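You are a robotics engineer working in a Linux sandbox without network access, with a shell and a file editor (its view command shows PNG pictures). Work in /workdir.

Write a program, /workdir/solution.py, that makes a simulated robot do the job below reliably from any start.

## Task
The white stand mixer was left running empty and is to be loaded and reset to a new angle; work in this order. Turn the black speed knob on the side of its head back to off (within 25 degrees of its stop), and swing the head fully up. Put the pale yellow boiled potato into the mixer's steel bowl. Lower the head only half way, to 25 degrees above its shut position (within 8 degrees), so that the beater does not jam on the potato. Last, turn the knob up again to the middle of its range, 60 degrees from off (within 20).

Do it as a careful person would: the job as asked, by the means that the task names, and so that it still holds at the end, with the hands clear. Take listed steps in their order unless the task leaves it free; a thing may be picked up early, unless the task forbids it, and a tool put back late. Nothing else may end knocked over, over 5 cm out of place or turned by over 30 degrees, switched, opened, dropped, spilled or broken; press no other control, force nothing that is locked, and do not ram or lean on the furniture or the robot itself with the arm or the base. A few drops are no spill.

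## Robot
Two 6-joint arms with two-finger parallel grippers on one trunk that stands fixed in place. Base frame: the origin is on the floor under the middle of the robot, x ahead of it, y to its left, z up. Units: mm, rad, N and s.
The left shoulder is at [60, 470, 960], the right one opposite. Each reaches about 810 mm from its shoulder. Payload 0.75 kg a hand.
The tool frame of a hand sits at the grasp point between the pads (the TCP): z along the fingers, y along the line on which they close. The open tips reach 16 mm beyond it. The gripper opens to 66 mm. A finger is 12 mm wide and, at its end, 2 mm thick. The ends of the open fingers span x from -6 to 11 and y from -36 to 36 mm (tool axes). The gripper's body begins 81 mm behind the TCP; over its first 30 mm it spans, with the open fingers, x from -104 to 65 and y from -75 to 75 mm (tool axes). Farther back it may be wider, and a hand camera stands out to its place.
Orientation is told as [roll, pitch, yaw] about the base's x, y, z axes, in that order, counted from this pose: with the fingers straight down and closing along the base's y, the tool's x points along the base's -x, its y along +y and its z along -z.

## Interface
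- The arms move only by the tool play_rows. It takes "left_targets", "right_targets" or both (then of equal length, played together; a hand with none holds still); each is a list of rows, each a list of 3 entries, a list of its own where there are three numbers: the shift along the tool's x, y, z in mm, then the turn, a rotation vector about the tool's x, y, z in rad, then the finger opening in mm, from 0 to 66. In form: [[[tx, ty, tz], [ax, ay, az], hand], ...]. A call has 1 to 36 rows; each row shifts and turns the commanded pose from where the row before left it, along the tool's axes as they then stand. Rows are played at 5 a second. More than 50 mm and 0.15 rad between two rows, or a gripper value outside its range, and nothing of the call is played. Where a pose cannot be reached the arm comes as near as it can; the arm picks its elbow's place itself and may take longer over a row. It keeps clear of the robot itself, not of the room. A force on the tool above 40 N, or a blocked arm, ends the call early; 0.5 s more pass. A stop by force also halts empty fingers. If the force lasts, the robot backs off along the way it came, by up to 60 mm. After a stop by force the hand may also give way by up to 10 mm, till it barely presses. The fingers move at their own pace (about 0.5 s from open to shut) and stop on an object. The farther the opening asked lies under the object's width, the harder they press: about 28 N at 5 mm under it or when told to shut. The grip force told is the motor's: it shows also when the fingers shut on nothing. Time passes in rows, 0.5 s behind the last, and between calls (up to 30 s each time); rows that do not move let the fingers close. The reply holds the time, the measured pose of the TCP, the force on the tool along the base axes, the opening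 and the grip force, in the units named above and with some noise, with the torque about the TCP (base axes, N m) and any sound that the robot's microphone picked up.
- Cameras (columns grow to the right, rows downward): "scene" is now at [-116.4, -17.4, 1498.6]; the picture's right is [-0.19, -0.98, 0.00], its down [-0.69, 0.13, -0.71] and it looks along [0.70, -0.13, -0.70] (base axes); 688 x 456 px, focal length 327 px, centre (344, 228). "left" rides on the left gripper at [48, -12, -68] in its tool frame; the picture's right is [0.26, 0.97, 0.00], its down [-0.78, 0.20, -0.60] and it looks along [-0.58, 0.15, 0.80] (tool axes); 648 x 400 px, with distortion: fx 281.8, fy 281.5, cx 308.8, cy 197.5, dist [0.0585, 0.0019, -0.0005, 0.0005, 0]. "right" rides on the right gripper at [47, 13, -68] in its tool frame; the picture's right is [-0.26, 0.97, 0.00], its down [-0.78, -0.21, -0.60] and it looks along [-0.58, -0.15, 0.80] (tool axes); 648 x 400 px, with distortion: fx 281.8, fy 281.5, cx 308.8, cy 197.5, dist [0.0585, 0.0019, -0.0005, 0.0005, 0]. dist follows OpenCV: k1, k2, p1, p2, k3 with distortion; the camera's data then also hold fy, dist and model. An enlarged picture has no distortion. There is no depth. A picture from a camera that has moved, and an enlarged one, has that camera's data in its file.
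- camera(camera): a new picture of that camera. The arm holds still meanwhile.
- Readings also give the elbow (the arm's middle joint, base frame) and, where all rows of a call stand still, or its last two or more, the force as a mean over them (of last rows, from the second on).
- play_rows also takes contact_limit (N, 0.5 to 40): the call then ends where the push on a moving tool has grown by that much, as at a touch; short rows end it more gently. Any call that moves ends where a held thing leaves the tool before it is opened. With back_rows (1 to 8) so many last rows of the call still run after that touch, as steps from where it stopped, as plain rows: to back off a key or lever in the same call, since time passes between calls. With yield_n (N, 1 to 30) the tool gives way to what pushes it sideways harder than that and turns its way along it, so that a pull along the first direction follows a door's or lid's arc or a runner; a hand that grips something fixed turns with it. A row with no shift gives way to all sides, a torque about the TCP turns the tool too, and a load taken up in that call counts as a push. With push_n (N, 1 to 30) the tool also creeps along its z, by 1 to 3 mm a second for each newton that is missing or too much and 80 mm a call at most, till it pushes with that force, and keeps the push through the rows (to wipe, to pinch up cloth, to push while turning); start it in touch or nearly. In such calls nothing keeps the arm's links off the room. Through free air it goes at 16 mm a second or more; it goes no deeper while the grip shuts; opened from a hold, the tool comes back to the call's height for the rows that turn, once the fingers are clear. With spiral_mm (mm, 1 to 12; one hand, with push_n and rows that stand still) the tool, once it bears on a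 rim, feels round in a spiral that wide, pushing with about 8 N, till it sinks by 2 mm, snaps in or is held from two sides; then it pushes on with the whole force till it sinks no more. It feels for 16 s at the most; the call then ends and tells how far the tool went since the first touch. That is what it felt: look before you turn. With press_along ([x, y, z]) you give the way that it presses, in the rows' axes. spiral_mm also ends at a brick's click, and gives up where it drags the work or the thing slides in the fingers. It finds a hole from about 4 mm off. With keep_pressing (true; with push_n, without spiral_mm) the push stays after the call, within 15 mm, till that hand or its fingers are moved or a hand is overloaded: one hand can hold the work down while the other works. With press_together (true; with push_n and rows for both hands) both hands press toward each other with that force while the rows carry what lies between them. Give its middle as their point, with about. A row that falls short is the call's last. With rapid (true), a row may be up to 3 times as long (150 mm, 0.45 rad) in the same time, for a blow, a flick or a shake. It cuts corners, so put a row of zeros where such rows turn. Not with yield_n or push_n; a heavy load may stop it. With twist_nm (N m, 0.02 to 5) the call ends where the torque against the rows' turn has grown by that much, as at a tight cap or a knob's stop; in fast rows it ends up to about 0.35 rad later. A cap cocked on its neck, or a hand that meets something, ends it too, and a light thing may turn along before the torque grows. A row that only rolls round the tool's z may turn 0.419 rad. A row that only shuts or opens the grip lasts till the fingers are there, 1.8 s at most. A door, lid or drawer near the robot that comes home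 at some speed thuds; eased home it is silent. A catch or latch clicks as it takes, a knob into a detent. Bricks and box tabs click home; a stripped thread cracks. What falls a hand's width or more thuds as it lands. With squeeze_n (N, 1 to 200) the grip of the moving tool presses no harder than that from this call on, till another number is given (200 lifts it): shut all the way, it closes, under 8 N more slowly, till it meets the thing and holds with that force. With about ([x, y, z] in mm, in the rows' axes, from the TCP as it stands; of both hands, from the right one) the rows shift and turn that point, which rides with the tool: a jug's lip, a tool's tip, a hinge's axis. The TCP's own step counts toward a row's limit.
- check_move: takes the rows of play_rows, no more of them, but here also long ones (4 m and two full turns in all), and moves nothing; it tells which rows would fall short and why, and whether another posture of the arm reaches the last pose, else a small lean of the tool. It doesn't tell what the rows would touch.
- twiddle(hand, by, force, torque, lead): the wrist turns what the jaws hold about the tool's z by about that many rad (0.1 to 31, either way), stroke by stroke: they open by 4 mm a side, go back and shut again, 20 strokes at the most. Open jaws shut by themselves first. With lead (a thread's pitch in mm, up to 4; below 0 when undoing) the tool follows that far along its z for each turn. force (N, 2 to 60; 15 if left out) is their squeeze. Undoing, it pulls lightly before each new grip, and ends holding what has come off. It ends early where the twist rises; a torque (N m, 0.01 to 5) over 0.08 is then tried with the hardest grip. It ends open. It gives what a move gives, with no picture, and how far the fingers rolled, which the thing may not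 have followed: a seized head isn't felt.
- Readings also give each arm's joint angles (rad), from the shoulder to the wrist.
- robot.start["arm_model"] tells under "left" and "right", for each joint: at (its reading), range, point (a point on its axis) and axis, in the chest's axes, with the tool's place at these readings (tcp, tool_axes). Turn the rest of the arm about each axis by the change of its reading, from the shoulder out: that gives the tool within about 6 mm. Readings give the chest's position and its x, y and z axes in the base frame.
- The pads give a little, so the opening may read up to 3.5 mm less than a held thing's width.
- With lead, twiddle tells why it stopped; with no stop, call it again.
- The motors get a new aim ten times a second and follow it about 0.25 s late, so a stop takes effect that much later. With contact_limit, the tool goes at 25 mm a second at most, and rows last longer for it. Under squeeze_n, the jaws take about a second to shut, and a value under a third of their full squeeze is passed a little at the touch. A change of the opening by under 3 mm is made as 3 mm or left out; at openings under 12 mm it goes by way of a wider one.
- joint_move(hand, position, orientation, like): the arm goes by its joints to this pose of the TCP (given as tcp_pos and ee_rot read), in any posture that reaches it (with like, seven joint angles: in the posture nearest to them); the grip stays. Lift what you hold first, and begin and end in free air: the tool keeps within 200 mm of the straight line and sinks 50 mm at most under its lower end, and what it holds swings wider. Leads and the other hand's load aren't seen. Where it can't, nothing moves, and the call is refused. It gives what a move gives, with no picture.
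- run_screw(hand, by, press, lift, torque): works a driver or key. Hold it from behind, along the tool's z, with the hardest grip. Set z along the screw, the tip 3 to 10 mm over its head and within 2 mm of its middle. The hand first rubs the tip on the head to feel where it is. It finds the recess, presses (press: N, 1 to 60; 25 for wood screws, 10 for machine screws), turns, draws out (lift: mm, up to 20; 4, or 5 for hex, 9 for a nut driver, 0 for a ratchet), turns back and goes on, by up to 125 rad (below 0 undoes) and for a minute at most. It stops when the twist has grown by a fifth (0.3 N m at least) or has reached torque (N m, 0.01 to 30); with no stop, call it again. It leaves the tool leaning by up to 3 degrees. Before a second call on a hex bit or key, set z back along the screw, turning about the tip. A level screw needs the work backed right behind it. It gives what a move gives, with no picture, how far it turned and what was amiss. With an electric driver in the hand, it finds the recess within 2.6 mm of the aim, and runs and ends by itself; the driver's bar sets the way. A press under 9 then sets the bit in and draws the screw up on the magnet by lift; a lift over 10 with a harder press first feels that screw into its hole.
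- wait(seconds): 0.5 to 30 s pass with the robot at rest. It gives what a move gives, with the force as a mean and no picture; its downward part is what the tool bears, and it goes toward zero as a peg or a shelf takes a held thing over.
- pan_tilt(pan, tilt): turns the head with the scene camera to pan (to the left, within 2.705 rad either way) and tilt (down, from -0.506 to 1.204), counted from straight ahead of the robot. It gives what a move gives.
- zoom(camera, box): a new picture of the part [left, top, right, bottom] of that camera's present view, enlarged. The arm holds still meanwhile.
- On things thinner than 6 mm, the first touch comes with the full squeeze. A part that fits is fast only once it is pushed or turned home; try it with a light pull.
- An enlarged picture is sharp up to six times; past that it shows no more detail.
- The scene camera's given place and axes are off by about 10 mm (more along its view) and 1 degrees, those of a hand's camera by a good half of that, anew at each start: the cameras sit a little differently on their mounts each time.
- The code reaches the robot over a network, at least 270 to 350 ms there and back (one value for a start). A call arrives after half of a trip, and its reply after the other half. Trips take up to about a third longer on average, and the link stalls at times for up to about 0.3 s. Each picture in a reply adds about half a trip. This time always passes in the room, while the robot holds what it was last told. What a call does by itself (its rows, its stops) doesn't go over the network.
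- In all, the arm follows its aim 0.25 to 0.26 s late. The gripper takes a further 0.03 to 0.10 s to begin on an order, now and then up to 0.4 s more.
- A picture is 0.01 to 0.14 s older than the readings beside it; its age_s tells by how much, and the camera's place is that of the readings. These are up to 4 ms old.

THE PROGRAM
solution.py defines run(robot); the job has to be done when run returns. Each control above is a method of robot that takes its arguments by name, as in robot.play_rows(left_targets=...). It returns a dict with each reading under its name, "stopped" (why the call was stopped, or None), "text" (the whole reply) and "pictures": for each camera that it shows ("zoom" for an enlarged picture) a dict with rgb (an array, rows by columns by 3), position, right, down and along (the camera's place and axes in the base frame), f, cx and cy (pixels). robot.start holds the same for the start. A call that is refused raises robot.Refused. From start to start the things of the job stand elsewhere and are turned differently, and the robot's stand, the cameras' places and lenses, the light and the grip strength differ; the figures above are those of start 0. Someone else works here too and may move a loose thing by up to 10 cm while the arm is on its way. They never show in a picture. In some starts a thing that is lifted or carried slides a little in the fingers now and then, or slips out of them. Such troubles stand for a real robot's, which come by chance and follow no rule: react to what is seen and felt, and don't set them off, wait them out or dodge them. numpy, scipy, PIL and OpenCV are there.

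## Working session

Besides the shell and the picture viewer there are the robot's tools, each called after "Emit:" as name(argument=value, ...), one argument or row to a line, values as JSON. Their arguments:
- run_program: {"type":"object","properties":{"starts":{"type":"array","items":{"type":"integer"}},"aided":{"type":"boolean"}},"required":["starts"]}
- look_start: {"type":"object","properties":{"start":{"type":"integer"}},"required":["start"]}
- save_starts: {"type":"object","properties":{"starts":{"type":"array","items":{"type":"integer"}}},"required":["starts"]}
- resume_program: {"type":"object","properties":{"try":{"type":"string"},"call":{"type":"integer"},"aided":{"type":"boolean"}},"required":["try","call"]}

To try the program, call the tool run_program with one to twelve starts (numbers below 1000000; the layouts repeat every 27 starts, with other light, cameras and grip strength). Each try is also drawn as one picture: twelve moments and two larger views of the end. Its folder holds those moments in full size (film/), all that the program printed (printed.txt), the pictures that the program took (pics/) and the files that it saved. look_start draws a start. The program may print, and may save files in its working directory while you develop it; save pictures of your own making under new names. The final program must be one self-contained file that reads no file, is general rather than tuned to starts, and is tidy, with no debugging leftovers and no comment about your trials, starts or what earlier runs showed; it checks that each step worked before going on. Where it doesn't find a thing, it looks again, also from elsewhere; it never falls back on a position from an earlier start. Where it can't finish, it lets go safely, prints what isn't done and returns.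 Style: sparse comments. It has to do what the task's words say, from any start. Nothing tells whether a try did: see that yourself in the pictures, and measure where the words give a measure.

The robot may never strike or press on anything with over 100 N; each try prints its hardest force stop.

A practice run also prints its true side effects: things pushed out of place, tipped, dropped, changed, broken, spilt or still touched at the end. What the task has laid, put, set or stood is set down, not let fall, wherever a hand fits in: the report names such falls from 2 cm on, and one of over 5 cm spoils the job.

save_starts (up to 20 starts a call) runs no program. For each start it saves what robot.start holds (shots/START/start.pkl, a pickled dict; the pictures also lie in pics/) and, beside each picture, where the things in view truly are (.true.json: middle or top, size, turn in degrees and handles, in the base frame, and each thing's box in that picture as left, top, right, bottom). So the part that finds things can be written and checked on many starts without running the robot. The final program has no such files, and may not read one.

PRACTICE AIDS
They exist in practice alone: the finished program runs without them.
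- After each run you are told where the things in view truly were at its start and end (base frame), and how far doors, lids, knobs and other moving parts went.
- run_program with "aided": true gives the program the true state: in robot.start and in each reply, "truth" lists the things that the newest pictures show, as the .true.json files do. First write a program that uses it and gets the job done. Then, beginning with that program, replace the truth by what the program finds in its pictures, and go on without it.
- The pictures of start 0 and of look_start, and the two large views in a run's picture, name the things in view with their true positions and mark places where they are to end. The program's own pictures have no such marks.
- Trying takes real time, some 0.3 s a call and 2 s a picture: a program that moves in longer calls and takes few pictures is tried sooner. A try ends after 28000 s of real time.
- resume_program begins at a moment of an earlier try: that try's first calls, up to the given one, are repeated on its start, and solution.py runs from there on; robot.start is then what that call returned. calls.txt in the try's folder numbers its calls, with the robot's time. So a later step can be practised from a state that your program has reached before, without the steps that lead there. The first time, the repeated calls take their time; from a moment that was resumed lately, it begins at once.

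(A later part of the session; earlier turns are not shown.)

Emit:
run_program(
  starts=[306,307,308,309,310,311,312,313,314,315,316,317],
)

```text
start 306: the program ran to its end; ended at 494 s after 242 calls; force stops 5, the hardest at 40 N; side effects: none; picture: runs/071_start306/film.png
truly, at the start (base frame, mm): stand mixer speed dial middle [539.0, -232.0, 1048.0], turned to 60.0 degrees (shut 0.0, open 120.0); stand mixer head middle [538.0, -128.0, 1046.0], turned to -0.0 degrees (shut 0.0, open 50.0); boiled potato middle [684.0, 209.0, 781.0], turned 170.0 degrees; mixer bowl middle [468.0, -84.0, 876.0], turned -135.0 degrees
truly, at the end (base frame, mm): stand mixer speed dial middle [557.0, -250.0, 1063.0], turned to 60.3 degrees (shut 0.0, open 120.0); stand mixer head middle [559.0, -149.0, 1089.0], turned to 22.5 degrees (shut 0.0, open 50.0); boiled potato middle [501.0, -53.0, 831.0], turned 26.0 degrees; mixer bowl middle [468.0, -84.0, 876.0], turned -135.0 degrees; stand mixer beater middle [465.0, -55.0, 978.0], turned to 16558.1 degrees (shut 0.0, open 180.0); stand mixer middle [530.0, -120.0, 872.0], turned -135.0 degrees
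truly, parts that move: stand mixer speed dial turns from 0 (shut) to 120 (open) degrees: 60 at the start, -0 to 60.7 on the way, 60.3 at the end; stand mixer head turns from 0 (shut) to 50 (open) degrees: -0 at the start, -0 to 50 on the way, 22.5 at the end; stand mixer beater turns from 0 (shut) to 180 (open) degrees: 7197 at the start, 7197 to 16558.1 on the way, 16558.1 at the end
Trying to put the potato into the bowl: the potato is not where it was
  !! left t 128.4 stopped in row 8 (left hand): the force on the tool passed its limit at 40 N (the readings are from after the st
Trying to put the potato into the bowl: the left hand stopped 15 mm short
  !! left t 158.0 stopped in row 8 (left hand): the force on the tool passed its limit at 40 N (the readings are from after the st
Trying to put the potato into the bowl: the left hand stopped 19 mm short
  !! left t 190.0 stopped in row 7 (left hand): the force on the tool passed its limit at 40 N (the readings are from after the st
Trying to put the potato into the bowl: the left hand stopped 18 mm short
  !! left t 213.5 None [] F [-8.7  5.6 10.4] q [0.33, 0.89, 0.0, 1.28, 1.86, 0.09, -1.93] time: 213.5|left_tcp_pos: [703.6, 233.1,
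Trying to put the potato into the bowl: the left hand stopped 16 mm short
  !! left t 242.7 stopped in row 7 (left hand): the force on the tool passed its limit at 40 N (the readings are from after the st
Trying to put the potato into the bowl: the left hand stopped 18 mm short
  !! left t 272.5 stopped in row 8 (left hand): the force on the tool passed its limit at 40 N (the readings are from after the st
Trying to put the potato into the bowl: the left hand stopped 19 mm short
Done.

start 307: the program ran to its end; ended at 365 s after 185 calls; force stops 0; side effects: none; picture: runs/071_start307/film.png
truly, at the start (base frame, mm): stand mixer speed dial middle [504.0, -196.0, 1048.0], turned to 60.0 degrees (shut 0.0, open 120.0); stand mixer head middle [503.0, -92.0, 1046.0], turned to -0.0 degrees (shut 0.0, open 50.0); boiled potato middle [564.0, 197.0, 781.0], turned 46.0 degrees; mixer bowl middle [433.0, -48.0, 876.0], turned -135.0 degrees
truly, at the end (base frame, mm): stand mixer speed dial middle [523.0, -216.0, 1064.0], turned to 60.0 degrees (shut 0.0, open 120.0); stand mixer head middle [527.0, -116.0, 1092.0], turned to 24.6 degrees (shut 0.0, open 50.0); boiled potato middle [445.0, -45.0, 829.0], turned 16.0 degrees; mixer bowl middle [433.0, -48.0, 876.0], turned -135.0 degrees; stand mixer beater middle [429.0, -19.0, 986.0], turned to 15892.1 degrees (shut 0.0, open 180.0); stand mixer middle [495.0, -85.0, 872.0], turned -135.0 degrees
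truly, parts that move: stand mixer speed dial turns from 0 (shut) to 120 (open) degrees: 60 at the start, 0 to 61.6 on the way, 60 at the end; stand mixer head turns from 0 (shut) to 50 (open) degrees: -0 at the start, -0 to 50 on the way, 24.6 at the end; stand mixer beater turns from 0 (shut) to 180 (open) degrees: 6711 at the start, 6711 to 15892.1 on the way, 15892.1 at the end
  !! left t 115.4 stopped in row 1 (left hand): the held thing left the tool; the commanded pose is now the measured one [] F [ 1.
Trying to put the potato into the bowl: the potato slipped out
  !! left t 151.0 stopped in row 9 (left hand): the held thing left the tool; the commanded pose is now the measured one ['heard: 
Trying to put the potato into the bowl: the potato slipped out
Done.

start 308: the program ran to its end; ended at 301 s after 146 calls; force stops 0; side effects: none; picture: runs/071_start308/film.png
truly, at the start (base frame, mm): stand mixer speed dial middle [539.0, -232.0, 1048.0], turned to 60.0 degrees (shut 0.0, open 120.0); stand mixer head middle [538.0, -128.0, 1046.0], turned to -0.0 degrees (shut 0.0, open 50.0); boiled potato middle [626.0, 182.0, 781.0], turned -24.0 degrees; mixer bowl middle [468.0, -84.0, 876.0], turned -135.0 degrees
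truly, at the end (base frame, mm): stand mixer speed dial middle [558.0, -251.0, 1064.0], turned to 60.3 degrees (shut 0.0, open 120.0); stand mixer head middle [561.0, -151.0, 1092.0], turned to 24.1 degrees (shut 0.0, open 50.0); boiled potato middle [505.0, -58.0, 829.0], turned -84.0 degrees; mixer bowl middle [468.0, -84.0, 876.0], turned -135.0 degrees; stand mixer beater middle [464.0, -54.0, 984.0], turned to 16475.3 degrees (shut 0.0, open 180.0); stand mixer middle [530.0, -120.0, 872.0], turned -135.0 degrees
truly, parts that move: stand mixer speed dial turns from 0 (shut) to 120 (open) degrees: 60 at the start, -0 to 60.8 on the way, 60.3 at the end; stand mixer head turns from 0 (shut) to 50 (open) degrees: -0 at the start, -0 to 50 on the way, 24.1 at the end; stand mixer beater turns from 0 (shut) to 180 (open) degrees: 6826.2 at the start, 6826.2 to 16475.3 on the way, 16475.3 at the end
Done.

start 309: the program ran to its end; ended at 312 s after 151 calls; force stops 0; side effects: none; picture: runs/071_start309/film.png
truly, at the start (base frame, mm): stand mixer speed dial middle [539.0, -232.0, 1048.0], turned to 60.0 degrees (shut 0.0, open 120.0); stand mixer head middle [538.0, -128.0, 1046.0], turned to -0.0 degrees (shut 0.0, open 50.0); boiled potato middle [657.0, 183.0, 781.0], turned -155.0 degrees; mixer bowl middle [468.0, -84.0, 876.0], turned -135.0 degrees
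truly, at the end (base frame, mm): stand mixer speed dial middle [558.0, -251.0, 1064.0], turned to 60.2 degrees (shut 0.0, open 120.0); stand mixer head middle [561.0, -151.0, 1092.0], turned to 24.0 degrees (shut 0.0, open 50.0); boiled potato middle [484.0, -85.0, 829.0], turned -169.0 degrees; mixer bowl middle [468.0, -84.0, 876.0], turned -135.0 degrees; stand mixer beater middle [465.0, -54.0, 984.0], turned to 16320.5 degrees (shut 0.0, open 180.0); stand mixer middle [530.0, -120.0, 872.0], turned -135.0 degrees
truly, parts that move: stand mixer speed dial turns from 0 (shut) to 120 (open) degrees: 60 at the start, -0 to 61.2 on the way, 60.2 at the end; stand mixer head turns from 0 (shut) to 50 (open) degrees: -0 at the start, -0 to 50 on the way, 24 at the end; stand mixer beater turns from 0 (shut) to 180 (open) degrees: 6941.4 at the start, 6941.4 to 16320.5 on the way, 16320.5 at the end
Done.

start 310: the program ran to its end; ended at 308 s after 151 calls; force stops 0; side effects: none; picture: runs/071_start310/film.png
truly, at the start (base frame, mm): stand mixer speed dial middle [539.0, -232.0, 1048.0], turned to 60.0 degrees (shut 0.0, open 120.0); stand mixer head middle [538.0, -128.0, 1046.0], turned to -0.0 degrees (shut 0.0, open 50.0); boiled potato middle [646.0, 221.0, 781.0], turned 53.0 degrees; mixer bowl middle [468.0, -84.0, 876.0], turned -135.0 degrees
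truly, at the end (base frame, mm): stand mixer speed dial middle [558.0, -250.0, 1063.0], turned to 59.8 degrees (shut 0.0, open 120.0); stand mixer head middle [560.0, -150.0, 1091.0], turned to 23.4 degrees (shut 0.0, open 50.0); boiled potato middle [508.0, -71.0, 828.0], turned -161.0 degrees; mixer bowl middle [469.0, -82.0, 876.0], turned -135.0 degrees; stand mixer beater middle [465.0, -54.0, 981.0], turned to 17468.9 degrees (shut 0.0, open 180.0); stand mixer middle [530.0, -120.0, 872.0], turned -135.0 degrees
truly, parts that move: stand mixer speed dial turns from 0 (shut) to 120 (open) degrees: 60 at the start, -0 to 63 on the way, 59.8 at the end; stand mixer head turns from 0 (shut) to 50 (open) degrees: -0 at the start, -0 to 50 on the way, 23.4 at the end; stand mixer beater turns from 0 (shut) to 180 (open) degrees: 7042.2 at the start, 7042.2 to 17468.9 on the way, 17468.9 at the end
Done.

start 311: the program ran to its end; ended at 343 s after 165 calls; force stops 1, the hardest at 40 N; side effects: none; picture: runs/071_start311/film.png
truly, at the start (base frame, mm): stand mixer speed dial middle [539.0, -161.0, 1048.0], turned to 60.0 degrees (shut 0.0, open 120.0); stand mixer head middle [538.0, -57.0, 1046.0], turned to -0.0 degrees (shut 0.0, open 50.0); boiled potato middle [689.0, 279.0, 781.0], turned -46.0 degrees; mixer bowl middle [468.0, -13.0, 876.0], turned -135.0 degrees
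truly, at the end (base frame, mm): stand mixer speed dial middle [556.0, -179.0, 1063.0], turned to 60.0 degrees (shut 0.0, open 120.0); stand mixer head middle [559.0, -78.0, 1088.0], turned to 22.1 degrees (shut 0.0, open 50.0); boiled potato middle [503.0, 15.0, 829.0], turned -86.0 degrees; mixer bowl middle [468.0, -13.0, 876.0], turned -135.0 degrees; stand mixer middle [530.0, -50.0, 872.0], turned -135.0 degrees; stand mixer beater middle [465.0, 16.0, 976.0], turned to 17170.1 degrees (shut 0.0, open 180.0)
truly, parts that move: stand mixer speed dial turns from 0 (shut) to 120 (open) degrees: 60 at the start, -0 to 61.6 on the way, 60 at the end; stand mixer head turns from 0 (shut) to 50 (open) degrees: -0 at the start, -0 to 50 on the way, 22.1 at the end; stand mixer beater turns from 0 (shut) to 180 (open) degrees: 7315.8 at the start, 7315.8 to 17170.1 on the way, 17170.1 at the end
  !! right t 111.8 stopped in row 3 (right hand): the force on the tool passed its limit at 40 N (the readings are from after the 
Done.

start 312: the program ran to its end; ended at 355 s after 169 calls; force stops 1, the hardest at 40 N; side effects: none; picture: runs/071_start312/film.png
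truly, at the start (base frame, mm): stand mixer speed dial middle [539.0, -161.0, 1048.0], turned to 60.0 degrees (shut 0.0, open 120.0); stand mixer head middle [538.0, -57.0, 1046.0], turned to -0.0 degrees (shut 0.0, open 50.0); boiled potato middle [633.0, 279.0, 781.0], turned 42.0 degrees; mixer bowl middle [468.0, -13.0, 876.0], turned -135.0 degrees
truly, at the end (base frame, mm): stand mixer speed dial middle [559.0, -181.0, 1064.0], turned to 60.3 degrees (shut 0.0, open 120.0); stand mixer head middle [562.0, -81.0, 1093.0], turned to 24.8 degrees (shut 0.0, open 50.0); boiled potato middle [493.0, -22.0, 829.0], turned 7.0 degrees; mixer bowl middle [468.0, -13.0, 876.0], turned -135.0 degrees; stand mixer beater middle [464.0, 17.0, 987.0], turned to 17825.2 degrees (shut 0.0, open 180.0); stand mixer middle [530.0, -50.0, 872.0], turned -135.0 degrees
truly, parts that move: stand mixer speed dial turns from 0 (shut) to 120 (open) degrees: 60 at the start, 0 to 60.6 on the way, 60.3 at the end; stand mixer head turns from 0 (shut) to 50 (open) degrees: -0 at the start, -0 to 49.8 on the way, 24.8 at the end; stand mixer beater turns from 0 (shut) to 180 (open) degrees: 7650.6 at the start, 7650.6 to 17825.2 on the way, 17825.2 at the end
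  !! right t 114.7 stopped in row 4 (right hand): the force on the tool passed its limit at 40 N (the readings are from after the 
Done.

start 313: the program ran to its end; ended at 311 s after 152 calls; force stops 1, the hardest at 40 N; side effects: none; picture: runs/071_start313/film.png
truly, at the start (base frame, mm): stand mixer speed dial middle [504.0, -196.0, 1048.0], turned to 60.0 degrees (shut 0.0, open 120.0); stand mixer head middle [503.0, -92.0, 1046.0], turned to -0.0 degrees (shut 0.0, open 50.0); boiled potato middle [619.0, 236.0, 781.0], turned -23.0 degrees; mixer bowl middle [433.0, -48.0, 876.0], turned -135.0 degrees
truly, at the end (base frame, mm): stand mixer speed dial middle [522.0, -215.0, 1063.0], turned to 59.8 degrees (shut 0.0, open 120.0); stand mixer head middle [525.0, -114.0, 1090.0], turned to 23.1 degrees (shut 0.0, open 50.0); boiled potato middle [467.0, -11.0, 831.0], turned -87.0 degrees; mixer bowl middle [434.0, -45.0, 876.0], turned -132.0 degrees; stand mixer beater middle [429.0, -19.0, 980.0], turned to 17054.9 degrees (shut 0.0, open 180.0); stand mixer middle [495.0, -85.0, 872.0], turned -135.0 degrees
truly, parts that move: stand mixer speed dial turns from 0 (shut) to 120 (open) degrees: 60 at the start, -0 to 60 on the way, 59.8 at the end; stand mixer head turns from 0 (shut) to 50 (open) degrees: -0 at the start, -0 to 50 on the way, 23.1 at the end; stand mixer beater turns from 0 (shut) to 180 (open) degrees: 6991.8 at the start, 6991.8 to 17054.9 on the way, 17054.9 at the end
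  !! right t 75.3 stopped in row 3 (right hand): the force on the tool passed its limit at 40 N (the readings are from after the s
Done.

start 314: the program ran to its end; ended at 305 s after 149 calls; force stops 0; side effects: none; picture: runs/071_start314/film.png
truly, at the start (base frame, mm): stand mixer speed dial middle [539.0, -232.0, 1048.0], turned to 60.0 degrees (shut 0.0, open 120.0); stand mixer head middle [538.0, -128.0, 1046.0], turned to -0.0 degrees (shut 0.0, open 50.0); boiled potato middle [554.0, 130.0, 781.0], turned -135.0 degrees; mixer bowl middle [468.0, -84.0, 876.0], turned -135.0 degrees
truly, at the end (base frame, mm): stand mixer speed dial middle [558.0, -251.0, 1064.0], turned to 60.2 degrees (shut 0.0, open 120.0); stand mixer head middle [561.0, -151.0, 1092.0], turned to 24.1 degrees (shut 0.0, open 50.0); boiled potato middle [504.0, -55.0, 832.0], turned 63.0 degrees; mixer bowl middle [468.0, -83.0, 876.0], turned -135.0 degrees; stand mixer beater middle [464.0, -54.0, 984.0], turned to 16183.7 degrees (shut 0.0, open 180.0); stand mixer middle [530.0, -120.0, 872.0], turned -135.0 degrees
truly, parts that move: stand mixer speed dial turns from 0 (shut) to 120 (open) degrees: 60 at the start, -0 to 61 on the way, 60.2 at the end; stand mixer head turns from 0 (shut) to 50 (open) degrees: -0 at the start, -0 to 50 on the way, 24.1 at the end; stand mixer beater turns from 0 (shut) to 180 (open) degrees: 6675 at the start, 6675 to 16183.7 on the way, 16183.7 at the end
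Done.

start 315: the program ran to its end; ended at 328 s after 163 calls; force stops 0; side effects: none; picture: runs/071_start315/film.png
truly, at the start (base frame, mm): stand mixer speed dial middle [539.0, -232.0, 1048.0], turned to 60.0 degrees (shut 0.0, open 120.0); stand mixer head middle [538.0, -128.0, 1046.0], turned to -0.0 degrees (shut 0.0, open 50.0); boiled potato middle [698.0, 183.0, 781.0], turned 151.0 degrees; mixer bowl middle [468.0, -84.0, 876.0], turned -135.0 degrees
truly, at the end (base frame, mm): stand mixer speed dial middle [558.0, -250.0, 1063.0], turned to 60.1 degrees (shut 0.0, open 120.0); stand mixer head middle [560.0, -150.0, 1091.0], turned to 23.4 degrees (shut 0.0, open 50.0); boiled potato middle [506.0, -53.0, 832.0], turned 63.0 degrees; mixer bowl middle [468.0, -84.0, 876.0], turned -135.0 degrees; stand mixer beater middle [464.0, -54.0, 981.0], turned to 16860.5 degrees (shut 0.0, open 180.0); stand mixer middle [530.0, -120.0, 872.0], turned -135.0 degrees
truly, parts that move: stand mixer speed dial turns from 0 (shut) to 120 (open) degrees: 60 at the start, -0 to 61.2 on the way, 60.1 at the end; stand mixer head turns from 0 (shut) to 50 (open) degrees: -0 at the start, -0 to 50 on the way, 23.4 at the end; stand mixer beater turns from 0 (shut) to 180 (open) degrees: 7402.2 at the start, 7402.2 to 16860.5 on the way, 16860.5 at the end
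Trying to put the potato into the bowl: the potato is not where it was
Done.

start 316: the program ran to its end; ended at 452 s after 229 calls; force stops 2, the hardest at 40 N; side effects: none; picture: runs/071_start316/film.png
truly, at the start (base frame, mm): stand mixer speed dial middle [539.0, -161.0, 1048.0], turned to 60.0 degrees (shut 0.0, open 120.0); stand mixer head middle [538.0, -57.0, 1046.0], turned to -0.0 degrees (shut 0.0, open 50.0); boiled potato middle [637.0, 245.0, 781.0], turned 132.0 degrees; mixer bowl middle [468.0, -13.0, 876.0], turned -135.0 degrees
truly, at the end (base frame, mm): stand mixer speed dial middle [555.0, -176.0, 1063.0], turned to 60.1 degrees (shut 0.0, open 120.0); stand mixer head middle [559.0, -75.0, 1088.0], turned to 21.9 degrees (shut 0.0, open 50.0); boiled potato middle [504.0, 18.0, 829.0], turned 102.0 degrees; mixer bowl middle [470.0, -8.0, 876.0], turned -134.0 degrees; stand mixer beater middle [467.0, 20.0, 975.0], turned to 17242.1 degrees (shut 0.0, open 180.0); stand mixer middle [531.0, -47.0, 872.0], turned -136.0 degrees
truly, parts that move: stand mixer speed dial turns from 0 (shut) to 120 (open) degrees: 60 at the start, -0 to 60.3 on the way, 60.1 at the end; stand mixer head turns from 0 (shut) to 50 (open) degrees: -0 at the start, -0 to 50 on the way, 21.9 at the end; stand mixer beater turns from 0 (shut) to 180 (open) degrees: 6919.8 at the start, 6919.8 to 17242.1 on the way, 17242.1 at the end
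  !! left t 61.5 stopped in row 6 (left hand): the force on the tool passed its limit at 40 N (the readings are from after the sto
  !! right t 98.8 stopped in row 7 (right hand): the arm was blocked; the commanded pose is now the measured one [] F [-0.6 -0.3  
  !! right t 133.1 stopped in row 7 (right hand): the arm was blocked; the commanded pose is now the measured one [] F [-1.3 -2.8 
Trying to swing the head up: the head stands at 0 degrees
  !! right t 220.2 stopped in row 5 (right hand): the force on the tool passed its limit at 40 N (the readings are from after the 
Done.

start 317: the program ran to its end; ended at 302 s after 149 calls; force stops 0; side effects: none; picture: runs/071_start317/film.png
truly, at the start (base frame, mm): stand mixer speed dial middle [539.0, -232.0, 1048.0], turned to 60.0 degrees (shut 0.0, open 120.0); stand mixer head middle [538.0, -128.0, 1046.0], turned to -0.0 degrees (shut 0.0, open 50.0); boiled potato middle [665.0, 216.0, 781.0], turned 12.0 degrees; mixer bowl middle [468.0, -84.0, 876.0], turned -135.0 degrees
truly, at the end (base frame, mm): stand mixer speed dial middle [560.0, -253.0, 1064.0], turned to 60.1 degrees (shut 0.0, open 120.0); stand mixer head middle [564.0, -153.0, 1095.0], turned to 26.0 degrees (shut 0.0, open 50.0); boiled potato middle [482.0, -63.0, 829.0], turned -94.0 degrees; mixer bowl middle [468.0, -84.0, 876.0], turned -135.0 degrees; stand mixer beater middle [464.0, -54.0, 991.0], turned to 17004.5 degrees (shut 0.0, open 180.0); stand mixer middle [530.0, -120.0, 872.0], turned -135.0 degrees
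truly, parts that move: stand mixer speed dial turns from 0 (shut) to 120 (open) degrees: 60 at the start, -0 to 61.6 on the way, 60.1 at the end; stand mixer head turns from 0 (shut) to 50 (open) degrees: -0 at the start, -0 to 50 on the way, 26 at the end; stand mixer beater turns from 0 (shut) to 180 (open) degrees: 7762.2 at the start, 7762.2 to 17004.5 on the way, 17004.5 at the end
Done.
```

```bash
cd /workdir && ls && wc -l src/*.py && cat mk.sh && cat src/e_job.py
```

```text
__pycache__
dev
mk.sh
pics
runs
shots
solution.py
src
start0
tmp
  145 src/a_geom.py
   72 src/b_model.py
  206 src/c_view.py
   76 src/c_wpotato.py
  196 src/d_arm.py
  385 src/e_job.py
 1080 total
#!/bin/bash
cd /workdir; cat src/*.py dev/dbg.py dev/hooks.py "$@" > solution.py; python3 -m py_compile solution.py && echo built
# ---------------------------------------------------------------- grips

def knob_grip(setting, back=0):
    return knob_frame(setting) @ aim((0, 90 + back, 0), -Y, -Z)


def handle_grip(side, back=0):
    offset, way, camera_side = {"left": ((0, -8, 0), (-0.91, 0.42, 0), -Y),
                                "right": ((-2, 22, 0), (-0.47, -0.88, 0), X)}[side]
    return pose(HANDLE + offset) @ lifted(-10 * DEG) @ aim((0, 0, 0), way, camera_side) @ shift(z=-back)


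def holding(x, y, z, bearing, tilt, roll):
    """A hand with the potato at x, y, z. Its wrist lies toward bearing and tilt from straight above (degrees)."""
    return (shift(x, y, z) @ turn(bearing * DEG * Z) @ turn(tilt * DEG * Y) @ turn(roll * DEG * Z)
            @ turn(np.pi * X) @ pose(-HOLD))


MEETING = {"left": holding(400, 100, 20, -50, 30, 0), "right": holding(400, 100, 20, 130, 90, 90)}
# Along the table as far as the mixer, then out and round the raised beater.
TO_MEETING = [holding(265, -205, -115, 0, 35, 0), holding(400, -170, -70, -20, 30, 0), MEETING["left"]]
# The hand only fits between the rim and the raised beater when it comes in flat and then screws itself down.
INTO_BOWL = [holding(*row) for row in (
    (125, 215, 60, 110, 65, 20), (150, 180, 60, 110, 65, 20), (148, 90, 40, 110, 75, 25),
    (160, 50, 26, 110, 77, 28), (172, 11, 9, 109, 79, 31), (184, -31, 14, 113, 80, 32),
    (198, -41, -3, 113, 84, 34), (208, -45, -27, 117, 79, 48), (215, -46, -53, 121, 70, 56),
    (221, -51, -78, 122, 59, 60), (228, -52, -105, 120, 49, 63), (221, -47, -131, 120, 41, 52),
    (222, -33, -157, 122, 35, 21))]
HAND_CORNERS = np.vstack([box((-20, 20), (-76, 76), (-75, -100)), box((-25, 32), (-52, 52), (-48,)),
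                          box((0,), (-36, 36), (16,)), box((-104, 65), (0,), (-85, -125))])
BESIDE_KNOB = knob_grip(30 * DEG, 130)
WRIST_BENT_UP = {"left": (0.3, 0, 0, 2.4, -1, -1.2, -1), "right": (0.2, 0.1, 0, 2.2, -0.7, -0.9, 1.2)}
FULL_REACH = 840
STRONG_REACH = 600  # farther out than this, a shoulder can't lift the head from shut


# ---------------------------------------------------------------- the job

class Job:
    def __init__(self, robot):
        self.robot, last_reply = robot, dict(robot.start)
        self.left, self.right = Arm(robot, "left", last_reply), Arm(robot, "right", last_reply)
        self.mixer, self.head_angle, self.camera_lean = None, 0.0, 0.0
        self.picked_at, self.misses = None, 0

    def scene_views(self):
        """The head camera's present view, then views in other directions."""
        for direction in (None, (0, 0.7), (-0.5, 0.7), (0.5, 0.7), (-0.1, 0.45)):
            if direction:
                self.robot.pan_tilt(pan=direction[0], tilt=direction[1])
            yield View(self.robot.camera(camera="scene")["pictures"]["scene"])

    def find_mixer(self):
        for view in self.scene_views():
            found, support = search_mixer(view)
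            if support > 0.72:
                self.mixer = upright(found)
                self.measure_head()
                self.head_angle, self.camera_lean = 0.0, self.head_angle  # the shut head is level
                return
        raise Trouble("the mixer is not in sight")

    def get_ready(self):
        arm = self.right
        arm.rest, arm.rest_joints = self.mixer @ BESIDE_KNOB, WRIST_BENT_UP["right"]
        arm.travel(arm.rest, arm.rest_joints)

    def close_ups(self, xs, ys, zs):
        """Enlarged views of a box in the mixer's frame."""
        for view in self.scene_views():
            pixels = view.project(apply(self.mixer, box(xs, ys, zs)))
            if view.shows(pixels.mean(0), 40):
                corners = np.clip([pixels.min(0), pixels.max(0)], 0, view.size).astype(int).ravel()
                yield View(self.robot.zoom(camera="scene", box=corners.tolist())["pictures"]["zoom"])

    def measure_head(self):
        for view in self.close_ups((-110, 310), (-70, 70), (-20, 290)):
            head, support = fit_head(view, self.mixer)
            if support > 0.6:
                self.head_angle, self.mixer = np.arcsin(head[2, 0]) - self.camera_lean, upright(head)
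                return
        raise Trouble("the mixer's head is not in sight")

    def sight(self, arm, solids, frame, about, station, doubt):
        """Take a hand to a station in a frame and measure that frame from there, else from farther back and aside."""
        back, least = doubt + 5, 0.56 if doubt > 25 else 0.47
        for aside, wider in (((0, 0, 0), 0), ((0.6 * back, 20, -back), 25), ((0.6 * back, -20, -back), 25)):
            arm.reach(frame @ station @ pose(aside), within=8, stride=25)
            view = arm.look()
            found, support = locate(view, solids, frame, about, doubt + wider)
            if support > least:
                return found, view
        raise Trouble("the hand's camera does not find the mixer")

    def set_knob(self, goal):
        arm, expected = self.right, self.mixer @ lifted(self.head_angle)
        setting, about = KNOB_MIDDLE - goal, KNOB + 70 * Y
        try:
            head, _ = self.sight(arm, HEAD, arm.offset @ expected, about, knob_grip(setting, 110) @ shift(40), 60)
            for _ in range(4):
                head, view = self.sight(arm, HEAD, head, about, knob_grip(setting, 40), 15)
                setting = fin_angle(view, head)
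                if abs(setting - goal) < 8 * DEG:
                    arm.offset = pose(apply(head, about) - apply(expected, about))
                    return
                arm.reach(head @ knob_grip(setting), stride=8)
                if 22 < arm.grip(0, squeeze_n=200) < 37:
                    past_stop = 3 * DEG if goal == 0 else 0
                    arm.move(arm.tool @ turn((goal - past_stop - setting) * Z), twist=0.08)
                    setting = goal
                arm.grip(OPEN)
            raise Trouble("the knob does not follow")
        finally:
            arm.grip(OPEN, rows=1)
            arm.withdraw(70)

    def raise_head(self):
        """The head is heaviest when shut. Only the right hand reaches the top, but the left one may be nearer."""
        handle = apply(self.mixer, HANDLE)
        left, right = (np.hypot(*(handle - arm.shoulder)[:2]) for arm in (self.left, self.right))
        if self.head_angle < 15 * DEG and right < max(left, STRONG_REACH):
            self.move_head(self.right, HEAD_UP)
        if self.head_angle < 15 * DEG:
            self.move_head(self.left, 32 * DEG, within=9 * DEG)
        self.set_head(HEAD_UP, 1 * DEG, 2.5 * DEG)

    def set_head(self, goal, wanted, allowed):
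        for _ in range(2):
            if self.head_off(goal) > wanted:
                self.move_head(self.right, goal)
        if self.head_off(goal) > allowed:
            raise Trouble(f"the head stands at {self.head_angle / DEG:.0f} degrees")

    def head_off(self, goal):
        return abs(min(self.head_angle, HEAD_UP) - goal)

    def move_head(self, arm, goal, within=0.7 * DEG):
        head = arm.offset @ self.mixer @ lifted(self.head_angle)
        via = self.mixer @ lifted(10 * DEG) @ handle_grip(arm.side, 130)  # keeps the wrist bent
        try:
            arm.travel(via, WRIST_BENT_UP[arm.side])
            head, _ = self.sight(arm, HEAD, head, HANDLE, handle_grip(arm.side, 130), 55)
            head, _ = self.sight(arm, HEAD, head, HANDLE, handle_grip(arm.side, 55), 15)
            arm.grip(50, rows=1)
            arm.reach(head @ handle_grip(arm.side), stride=8)
            if not 6 < arm.grip(0, squeeze_n=200) < 16:
                raise Trouble("the hand missed the handle")
            self.swing(arm, apply(head, HANDLE), goal, within)
        finally:
            arm.grip(50)
            arm.move(arm.tool @ shift(z=-50), stride=12)
            arm.opening = OPEN
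            arm.withdraw(70, via)
            self.measure_head()

    def swing(self, arm, handle, goal, within):
        """Carry the held handle round the hinge. The soft arm lags behind its orders by the load that it bears."""
        head = self.mixer @ lifted(self.head_angle)  # the wrist's angles are too unsure to give the arc's plane
        head = pose(handle - apply(head, HANDLE)) @ head

        def bearing():
            x, _, z = apply(inverse(head), arm.tool[:3, 3])
            return np.arctan2(z, x)

        def advance(step):
            stride = 7 if abs(step) > 4 * DEG else 3
            return arm.move(head @ lifted(step) @ inverse(head) @ arm.tool, stride=stride, yield_n=4)

        zero, reached, lag, stalls = bearing() - self.head_angle, self.head_angle, 0.0, 0
        way = np.sign(goal - reached)
        end = goal + 6 * DEG if goal == HEAD_UP else goal
        while way * (end - reached) > within and lag < 11 * DEG:
            step = np.clip(0.45 * way * (goal - reached), 1.1 * DEG, 7 * DEG)
            if not advance(way * step):
                return
            gain = way * (bearing() - zero - reached)
            reached, lag = reached + way * gain, lag + step - gain
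            stalls = stalls + 1 if way > 0 and reached + lag > HEAD_UP - DEG and gain < 0.7 * step else 0
            if stalls and np.linalg.norm(arm.read("ft_force")) + 8 * stalls > 28:
                break
        advance(-way * np.clip(0.5 * lag, 0, 1.1 * DEG))

    def table_views(self):
        """Views of the table from the head, unless they keep misleading, then from the left hand."""
        if self.misses < 3:
            yield from self.scene_views()
        for y, bearing in ((-200, -20), (-260, 0)):
            self.left.reach(self.mixer @ holding(400, y, 30, bearing, 10, 0), within=15, stride=35)
            yield self.left.look()

    def search_potato(self):
        below_shoulder = np.r_[self.left.shoulder[:2], self.mixer[2, 3] + TABLE_Z + POTATO_RADII[2]]
        for view in self.table_views():
            view.screens = [*view.screens, *(solid.moved(self.mixer) for solid in STAND)]  # the bowl mirrors it
            potato = find_potato(view, below_shoulder, FULL_REACH, 20)
            if potato is not None:
                return potato, neighbours_of(view, potato)
        raise Trouble("the potato is not in sight")

    def choose_grasp(self, potato, neighbours):
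        """Bearing, tilt and roll of a grasp that the arm has room for, clear of other things, across the narrow way."""
        arm, place = self.left, potato[:3, 3]
        toward = arm.bearing_from(place)

        def merit(grasp):
            grip = holding(*place, *grasp)
            room = arm.room_along([grip @ shift(30, 0, -100), grip, shift(z=70) @ grip])
            corners = apply(inverse(self.mixer) @ grip, HAND_CORNERS)
            clear = min(solid.distance(corners).min() for solid in STAND + [BASE])
            others = apply(inverse(grip), place + np.vstack([neighbours, neighbours + 12 * Z]))
            free = min(finger.distance(others).min(initial=15) for finger in finger_solids(OPEN))
            width = np.linalg.norm(grip[:3, 1] @ potato[:3, :3] * POTATO_RADII)
            return (2 * min(room, 0.35) + min(clear, 35) / 50 + free / 20 - 0.06 * width
                    - abs(grasp[0] - toward) / 400 - abs(grasp[1] - 30) / 200)

        return max(((toward + off, tilt, 0) for off in range(-60, 61, 15) for tilt in (20, 30, 40, 50)), key=merit)

    def spot_potato(self, view, potato, doubt=0):
        leeway = min(30 + 25 * self.misses, 80)  # a miss may also mean that the arm is far off in this posture
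        seen = find_potato(view, potato[:3, 3], leeway + doubt, 30, least=0.45)
        if seen is None:
            self.misses += 1
            raise Trouble("the potato is not where it was")
        return seen

    def close_on_potato(self, arm, potato, grip_at):
        """Approach the potato, looking again at each stop, and take it gently."""
        back = 95
        for count in range(7):
            arm.reach(grip_at(potato) @ shift(0.3 * (back - 45), 0, -back), within=4)
            potato = self.spot_potato(arm.look(), potato)
            aside = abs(apply(inverse(arm.tool), potato[:3, 3])[1])
            if back == 45 and aside < 3 + count:
                break
            back = 45 if aside < 15 else 95
        else:
            raise Trouble("the hand does not line up with the potato")
        arm.reach(grip_at(potato), stride=8)
        arm.grip(0, rows=9, squeeze_n=POTATO_SQUEEZE)
        if not arm.holds_potato():
            raise Trouble("the hand missed the potato")
        return potato

    def grip_for(self, potato, grasp):
        """The chosen grasp; beyond its reach a flat one with the arm stretched, as deep as the fingertips get."""
        arm, place = self.left, potato[:3, 3]
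        flat = holding(*place, arm.bearing_from(place), 60, 0)
        grips = [holding(*place, *grasp)] + [flat @ shift(z=-short) for short in range(40)]
        for grip in filter(arm.reaches, grips):
            return grip
        raise Trouble("the potato is out of reach")

    def draw_nearer(self, potato):
        arm, place = self.left, potato[:3, 3]
        bearing, short = arm.bearing_from(place), apply(inverse(arm.tool), place) - HOLD
        arm.move(holding(*apply(pose(place) @ turn(bearing * DEG * Z), (55, 0, 0)), bearing, 45, 0) @ pose(-short),
                 stride=5)
        arm.grip(OPEN)

    def pick_potato(self):
        arm = self.left
        try:
            potato, neighbours = self.search_potato()
            overview = holding(*potato[:3, 3], arm.bearing_from(potato[:3, 3]), 25, 0) @ shift(100, 0, -170)
            arm.reach(overview, within=15, stride=35)
            view = arm.look()
            potato = self.spot_potato(view, potato, 25)
            grasp = self.choose_grasp(potato, np.vstack([neighbours, neighbours_of(view, potato)]))
            potato = self.close_on_potato(arm, potato, lambda seen: self.grip_for(seen, grasp))
            if apply(inverse(arm.tool), potato[:3, 3])[2] > HOLD[2] + 7:
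                self.draw_nearer(potato)
                raise Trouble("only the fingertips reached the potato, so it was drawn nearer")
            self.picked_at = arm.tool
            for target in self.way_to_meeting():
                arm.move(target, stride=12, twist=0.08)
                if not arm.holds_potato():
                    raise Trouble("the potato slipped out")
        finally:
            if not arm.holds_potato():
                arm.grip(OPEN)
                arm.withdraw(80)

    def way_to_meeting(self):
        return [shift(z=70) @ self.picked_at] + [self.mixer @ station for station in TO_MEETING]

    def hand_over(self, giver, taker):
        grip = self.mixer @ MEETING[taker.side]
        try:
            giver.reach(self.mixer @ MEETING[giver.side], within=15)
            taker.reach(grip @ shift(50, 0, -150), within=10, stride=30)
            potato = self.spot_potato(taker.look(), pose(apply(giver.tool, HOLD)), 50)
            self.close_on_potato(taker, potato, lambda seen: pose(seen[:3, 3], grip[:3, :3]) @ pose(-HOLD))
        finally:
            empty = giver if taker.holds_potato() else taker
            empty.grip(OPEN)
            empty.withdraw(100)

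    def put_in_bowl(self):
        """True if the hand still had the potato at the bowl's floor."""
        arm, parts, way_out = self.right, mixer_parts(HEAD_UP), []
        try:
            mixer, _ = self.sight(arm, parts, arm.offset @ self.mixer, BOWL, INTO_BOWL[0], 35)
            for last, station in zip(INTO_BOWL, INTO_BOWL[1:]):
                if not arm.holds_potato():
                    break
                way_out.insert(0, mixer @ last)
                mixer = arm.foresee(mixer, self.mixer, station)
                arm.reach(mixer @ station, within=4, stride=8, twist=0.05)
                if station[2, 3] > BOWL[2] + 45:
                    found, support = track(arm.look(), parts, mixer, arm.tool[:3, 3])
                    if support > 0.6:
                        mixer = found
                    elif station[1, 3] > 30:
                        raise Trouble("the hand's camera has lost the bowl")
            set_down = arm.holds_potato()
            arm.grip(max(arm.read("finger_gap") + 13, 54), rows=5)
            return set_down
        finally:
            for target in way_out:
                arm.move(target, stride=8, twist=0.05)
            arm.withdraw(40)

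    def potato_in_bowl(self):
        view = next(self.close_ups((106, 306), (-100, 100), (-177, -41)), None)
        return view is not None and yellow_in_bowl(view, self.mixer) > 0.03

    def load_potato(self):
        for arm in (self.left, self.right):
            if arm.opening != OPEN and not arm.holds_potato():
                arm.grip(OPEN)
                arm.withdraw(50)
        if not self.right.holds_potato():
            if not self.left.holds_potato():
                if self.picked_at is not None and self.potato_in_bowl():
                    return
                self.pick_potato()
            self.hand_over(self.left, self.right)
        set_down = self.put_in_bowl()
        self.right.grip(OPEN, rows=1)
        if not (self.potato_in_bowl() or set_down):
            raise Trouble("the potato is not seen in the bowl")
        if not set_down:
            print("The potato slipped out over the bowl and fell into it.")

    def put_potato_back(self):
        if self.right.holds_potato():
            self.hand_over(self.right, self.left)
        if self.left.holds_potato():
            self.left.move(*self.way_to_meeting()[::-1], stride=20, twist=0.08)
            self.left.move(shift(z=3) @ self.picked_at, stride=8)
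            self.left.grip(OPEN)
            self.left.withdraw(80)

    def check_head(self):
        self.measure_head()
        if self.head_off(HEAD_HALF) > 7.5 * DEG:
            raise Trouble(f"the head stands at {self.head_angle / DEG:.0f} degrees")


def attempt(robot, name, step, tries):
    for _ in range(tries):
        try:
            step()
            return True
        except (Trouble, robot.Refused) as trouble:
            print(f"Trying to {name}: {trouble}")
    return False


def run(robot):
    job = Job(robot)
    steps = [("find the mixer", job.find_mixer, 2),
             ("bring the right hand up", job.get_ready, 2),
             ("turn the knob off", lambda: job.set_knob(0), 3),
             ("swing the head up", job.raise_head, 3),
             ("put the potato into the bowl", job.load_potato, 8),
             ("lower the head half way", lambda: job.set_head(HEAD_HALF, 4 * DEG, 6 * DEG), 3),
             ("turn the knob to its middle", lambda: job.set_knob(KNOB_MIDDLE), 3),
             ("see that the head has stayed", job.check_head, 2)]
    for i, step in enumerate(steps):
        if not attempt(robot, *step):
            attempt(robot, "put the potato back", job.put_potato_back, 3)
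            print("Not done:", ", ".join(name for name, _, _ in steps[i:]))
            return
    print("Done.")
```

```bash
cd /workdir && cat src/d_arm.py
```

```text
# ---------------------------------------------------------------- arms

def between(A, B, stride, twist):
    """Poses from A (left out) to B in even steps."""
    D = inverse(A) @ B
    count = int(np.ceil(max(np.linalg.norm(D[:3, 3]) / stride, np.linalg.norm(turn_of(D)) / twist, 1)))
    return [A @ pose(D[:3, 3] * t) @ turn(turn_of(D) * t) for t in np.arange(1, count + 1) / count]


def gap_between(A, B):
    D = inverse(A) @ B
    return np.linalg.norm(D[:3, 3]), np.linalg.norm(turn_of(D))


def twist_between(A, B):
    return np.r_[B[:3, 3] - A[:3, 3], 200 * turn_of(B @ inverse(A))]


class Arm:
    """One arm. Its poses are those that its motors report, which lie a little off the true ones."""

    def __init__(self, robot, side, reply):
        self.robot, self.side, self.reply = robot, side, reply
        self.opening = OPEN
        self.rest, self.rest_joints = self.tool, self.joints
        self.model = robot.start["arm_model"][side]
        self.chest = np.array(robot.start["chest position"])
        self.shoulder = self.chest + self.model["point"][1]
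        self.driven = np.ptp(self.model["range"], axis=1) > 0
        self.lead = np.zeros(7)
        self.offset = np.eye(4)  # from where the head camera puts a thing to where this arm finds it
        picture = robot.start["pictures"][side]
        self.stated_mount = inverse(self.tool) @ camera_pose(picture)
        self.mount = fit_mount(View(picture, self.stated_mount))

    def read(self, name):
        return self.reply[f"{self.side}_{name}"]

    @property
    def tool(self):
        return pose(self.read("tcp_pos"), Rotation.from_euler("xyz", self.read("ee_rot")).as_matrix() @ FINGERS_DOWN)

    @property
    def joints(self):
        return np.array(self.read("joint angles"))

    def forward(self, joints):
        """The tool's pose and its Jacobian."""
        T, axes, points = pose(self.chest), [], []
        for angle, at, point, axis in zip(joints, self.model["at"], self.model["point"], self.model["axis"]):
            axes.append(T[:3, :3] @ axis)
            points.append(apply(T, point))
            T = T @ nudge(np.eye(4), np.r_[0, 0, 0, np.multiply(axis, angle - at)], np.array(point))
        T = T @ aim(self.model["tcp"], self.model["tool_axes"][2], np.array(self.model["tool_axes"][0]))
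        return T, np.vstack([np.cross(axes, T[:3, 3] - points).T, 200 * np.transpose(axes)])

    def solve(self, target, joints):
        """Joint angles near the given ones for a pose, and the room (rad) that they leave; below 0 if out of reach."""
        low, high = np.transpose(self.model["range"])
        for _ in range(40):
            T, J = self.forward(joints)
            error = twist_between(T, target)
            if np.linalg.norm(error) < 0.5:
                room = np.minimum(joints - low, high - joints)[self.driven].min()
                return joints, min(room, abs(joints[5]), joints[3] - 0.32)
            step = J.T @ np.linalg.solve(J @ J.T + 30 * np.eye(6), error)
            joints = np.clip(joints + step * min(1, 0.4 / np.abs(step).max()), low, high)
        return joints, -1.0

    def foresee(self, seen, level, station):
        """Where a thing seen from here will seem to lie once the hand is at a station in its frame.

        How far it seems turned from its true, level pose tells how far the wrist's readings are off."""
        axes = self.forward(self.joints)[1][3:, 4:] / 200
        errors = np.linalg.solve(axes.T @ axes + 0.1 * np.eye(3), axes.T @ turn_of(level @ inverse(seen)))
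        here, there = (self.forward(joints + np.r_[0, 0, 0, 0, errors])[0] @ inverse(self.forward(joints)[0])
                       for joints in (self.joints, self.solve(seen @ station, self.joints)[0]))
        return inverse(there) @ here @ seen

    def bearing_from(self, place):
        return np.arctan2(*(self.shoulder - place)[1::-1]) / DEG

    def reaches(self, target):
        return self.solve(target, self.joints)[1] >= 0

    def room_along(self, poses):
        least, joints = np.inf, self.joints
        for T in poses[:1] + [T for A, B in zip(poses, poses[1:]) for T in between(A, B, 50, 0.2)]:
            joints, room = self.solve(T, joints)
            least = min(least, room)
            if least < 0:
                break
        return least

    def play(self, rows, **options):
        for i in range(0, len(rows), 36):
            self.reply.update(self.robot.play_rows(**{f"{self.side}_targets": rows[i:i + 36]}, **options))
            if self.reply["stopped"] or "out of reach" in self.reply["text"]:
                return False
        return True

    def still(self, count):
        return [[[0, 0, 0], [0, 0, 0], self.opening]] * count

    def friction(self, joints):
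        """How far each joint's command has to lead it, to move it down and to move it up."""
        wrist = apply(self.forward(joints)[0], -200 * Z)
        arm = np.hypot(*(wrist - self.shoulder)[:2])
        return (np.array([-0.002, -0.003 - 9e-5 * arm, 0, -0.015, 0, -0.004, 0]),
                np.array([0.002, -0.004, 0, 0.003, 0, 0.004, 0]))

    def joint_step(self, joints, start, end):
        J = self.forward(joints)[1] * self.driven
        return J.T @ np.linalg.solve(J @ J.T + 30 * np.eye(6), twist_between(start, end))

    def command(self, T, joints, lead):
        return nudge(T, self.forward(joints)[1] @ lead / [1, 1, 1, 200, 200, 200], T[:3, 3])

    def move(self, *targets, stride=25, twist=0.12, **options):
        """Go through poses in straight lines, leading each joint by its friction; False if cut short."""
        last, joints, lead, owed = self.tool, self.joints, self.lead, np.zeros(7)
        commands = [self.command(last, joints, lead)]
        for target in targets:
            for T in between(last, target, stride, twist):
                step = self.joint_step(joints, last, T)
                owed += step
                moves = np.abs(owed) > 0.0015
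                low, high = self.friction(joints)
                lead, before = np.where(moves, np.where(owed > 0, high, low), lead), lead
                if np.abs(lead - before).max() > 0.012:
                    commands.append(self.command(last, joints, lead))
                last, joints, owed = T, joints + step, owed * ~moves
                commands.append(self.command(last, joints, lead))
        commands[1:] = [T for A, B in zip(commands, commands[1:]) for T in between(A, B, 45, 0.14)]
        steps = [inverse(A) @ B for A, B in zip(commands, commands[1:])]
        rows = [[D[:3, 3].tolist(), turn_of(D).tolist(), self.opening] for D in steps]
        done = self.play(rows + self.still(1), **options)
        lead = lead + self.joint_step(self.joints, self.tool, last) if done else 0 * lead
        self.lead = np.clip(lead, *self.friction(self.joints))
        return done

    def reach(self, target, within=2.5, stride=12, twist=0.12):
        """Move, and make up for what is left by sag and friction."""
        for _ in range(3):
            held = self.holds_potato()
            blocked = not self.move(target, stride=stride, twist=twist) and held == self.holds_potato()
            distance, angle = gap_between(self.tool, target)
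            if blocked or distance < within and angle < 2 * DEG:
                break
        if distance > within + 6 or angle > 6 * DEG:
            raise Trouble(f"the {self.side} hand stopped {distance:.0f} mm short")

    def jump(self, target, like):
        like = self.solve(target, np.array(like, float))[0]
        with warnings.catch_warnings():
            warnings.simplefilter("ignore")
            angles = Rotation.from_matrix(target[:3, :3] @ FINGERS_DOWN).as_euler("xyz")
        self.reply.update(self.robot.joint_move(hand=self.side, position=target[:3, 3].tolist(),
                                                orientation=angles.tolist(), like=like.tolist()))
        self.lead = np.clip(self.joint_step(self.joints, self.tool, target), *self.friction(self.joints))

    def travel(self, target, like):
        """Go through free air, by the joints where the wrist has to bend over to the side that it has in like."""
        for height in (0, 0, 30, 60):
            if self.joints[5] * like[5] < 0:
                with contextlib.suppress(self.robot.Refused):
                    self.jump(shift(z=height) @ target, like)
        if self.joints[5] * like[5] < 0:
            raise Trouble(f"the {self.side} wrist finds no way round")
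        self.move(target, stride=35)

    def grip(self, opening, rows=4, **options):
        self.opening = float(opening)
        self.play(self.still(rows), **options)
        return self.read("finger_gap")

    def holds_potato(self):
        return self.opening == 0 and 34 < self.read("finger_gap") < 61

    def look(self):
        picture = self.robot.camera(camera=self.side)["pictures"][self.side]
        tool = camera_pose(picture) @ inverse(self.stated_mount)
        screens = finger_solids(self.read("finger_gap"))
        if self.holds_potato():
            screens.append(potato_solid(5).moved(pose(HOLD)))
        return View(picture, tool @ self.mount, [screen.moved(tool) for screen in screens])

    def withdraw(self, distance, *via):
        """Back off along the fingers, then go to the place of rest."""
        if gap_between(self.tool, self.rest)[0] > 30:
            self.move(self.tool @ shift(z=-distance), stride=15)
            for target in via:
                self.move(target, stride=35)
            self.travel(self.rest, self.rest_joints)
```

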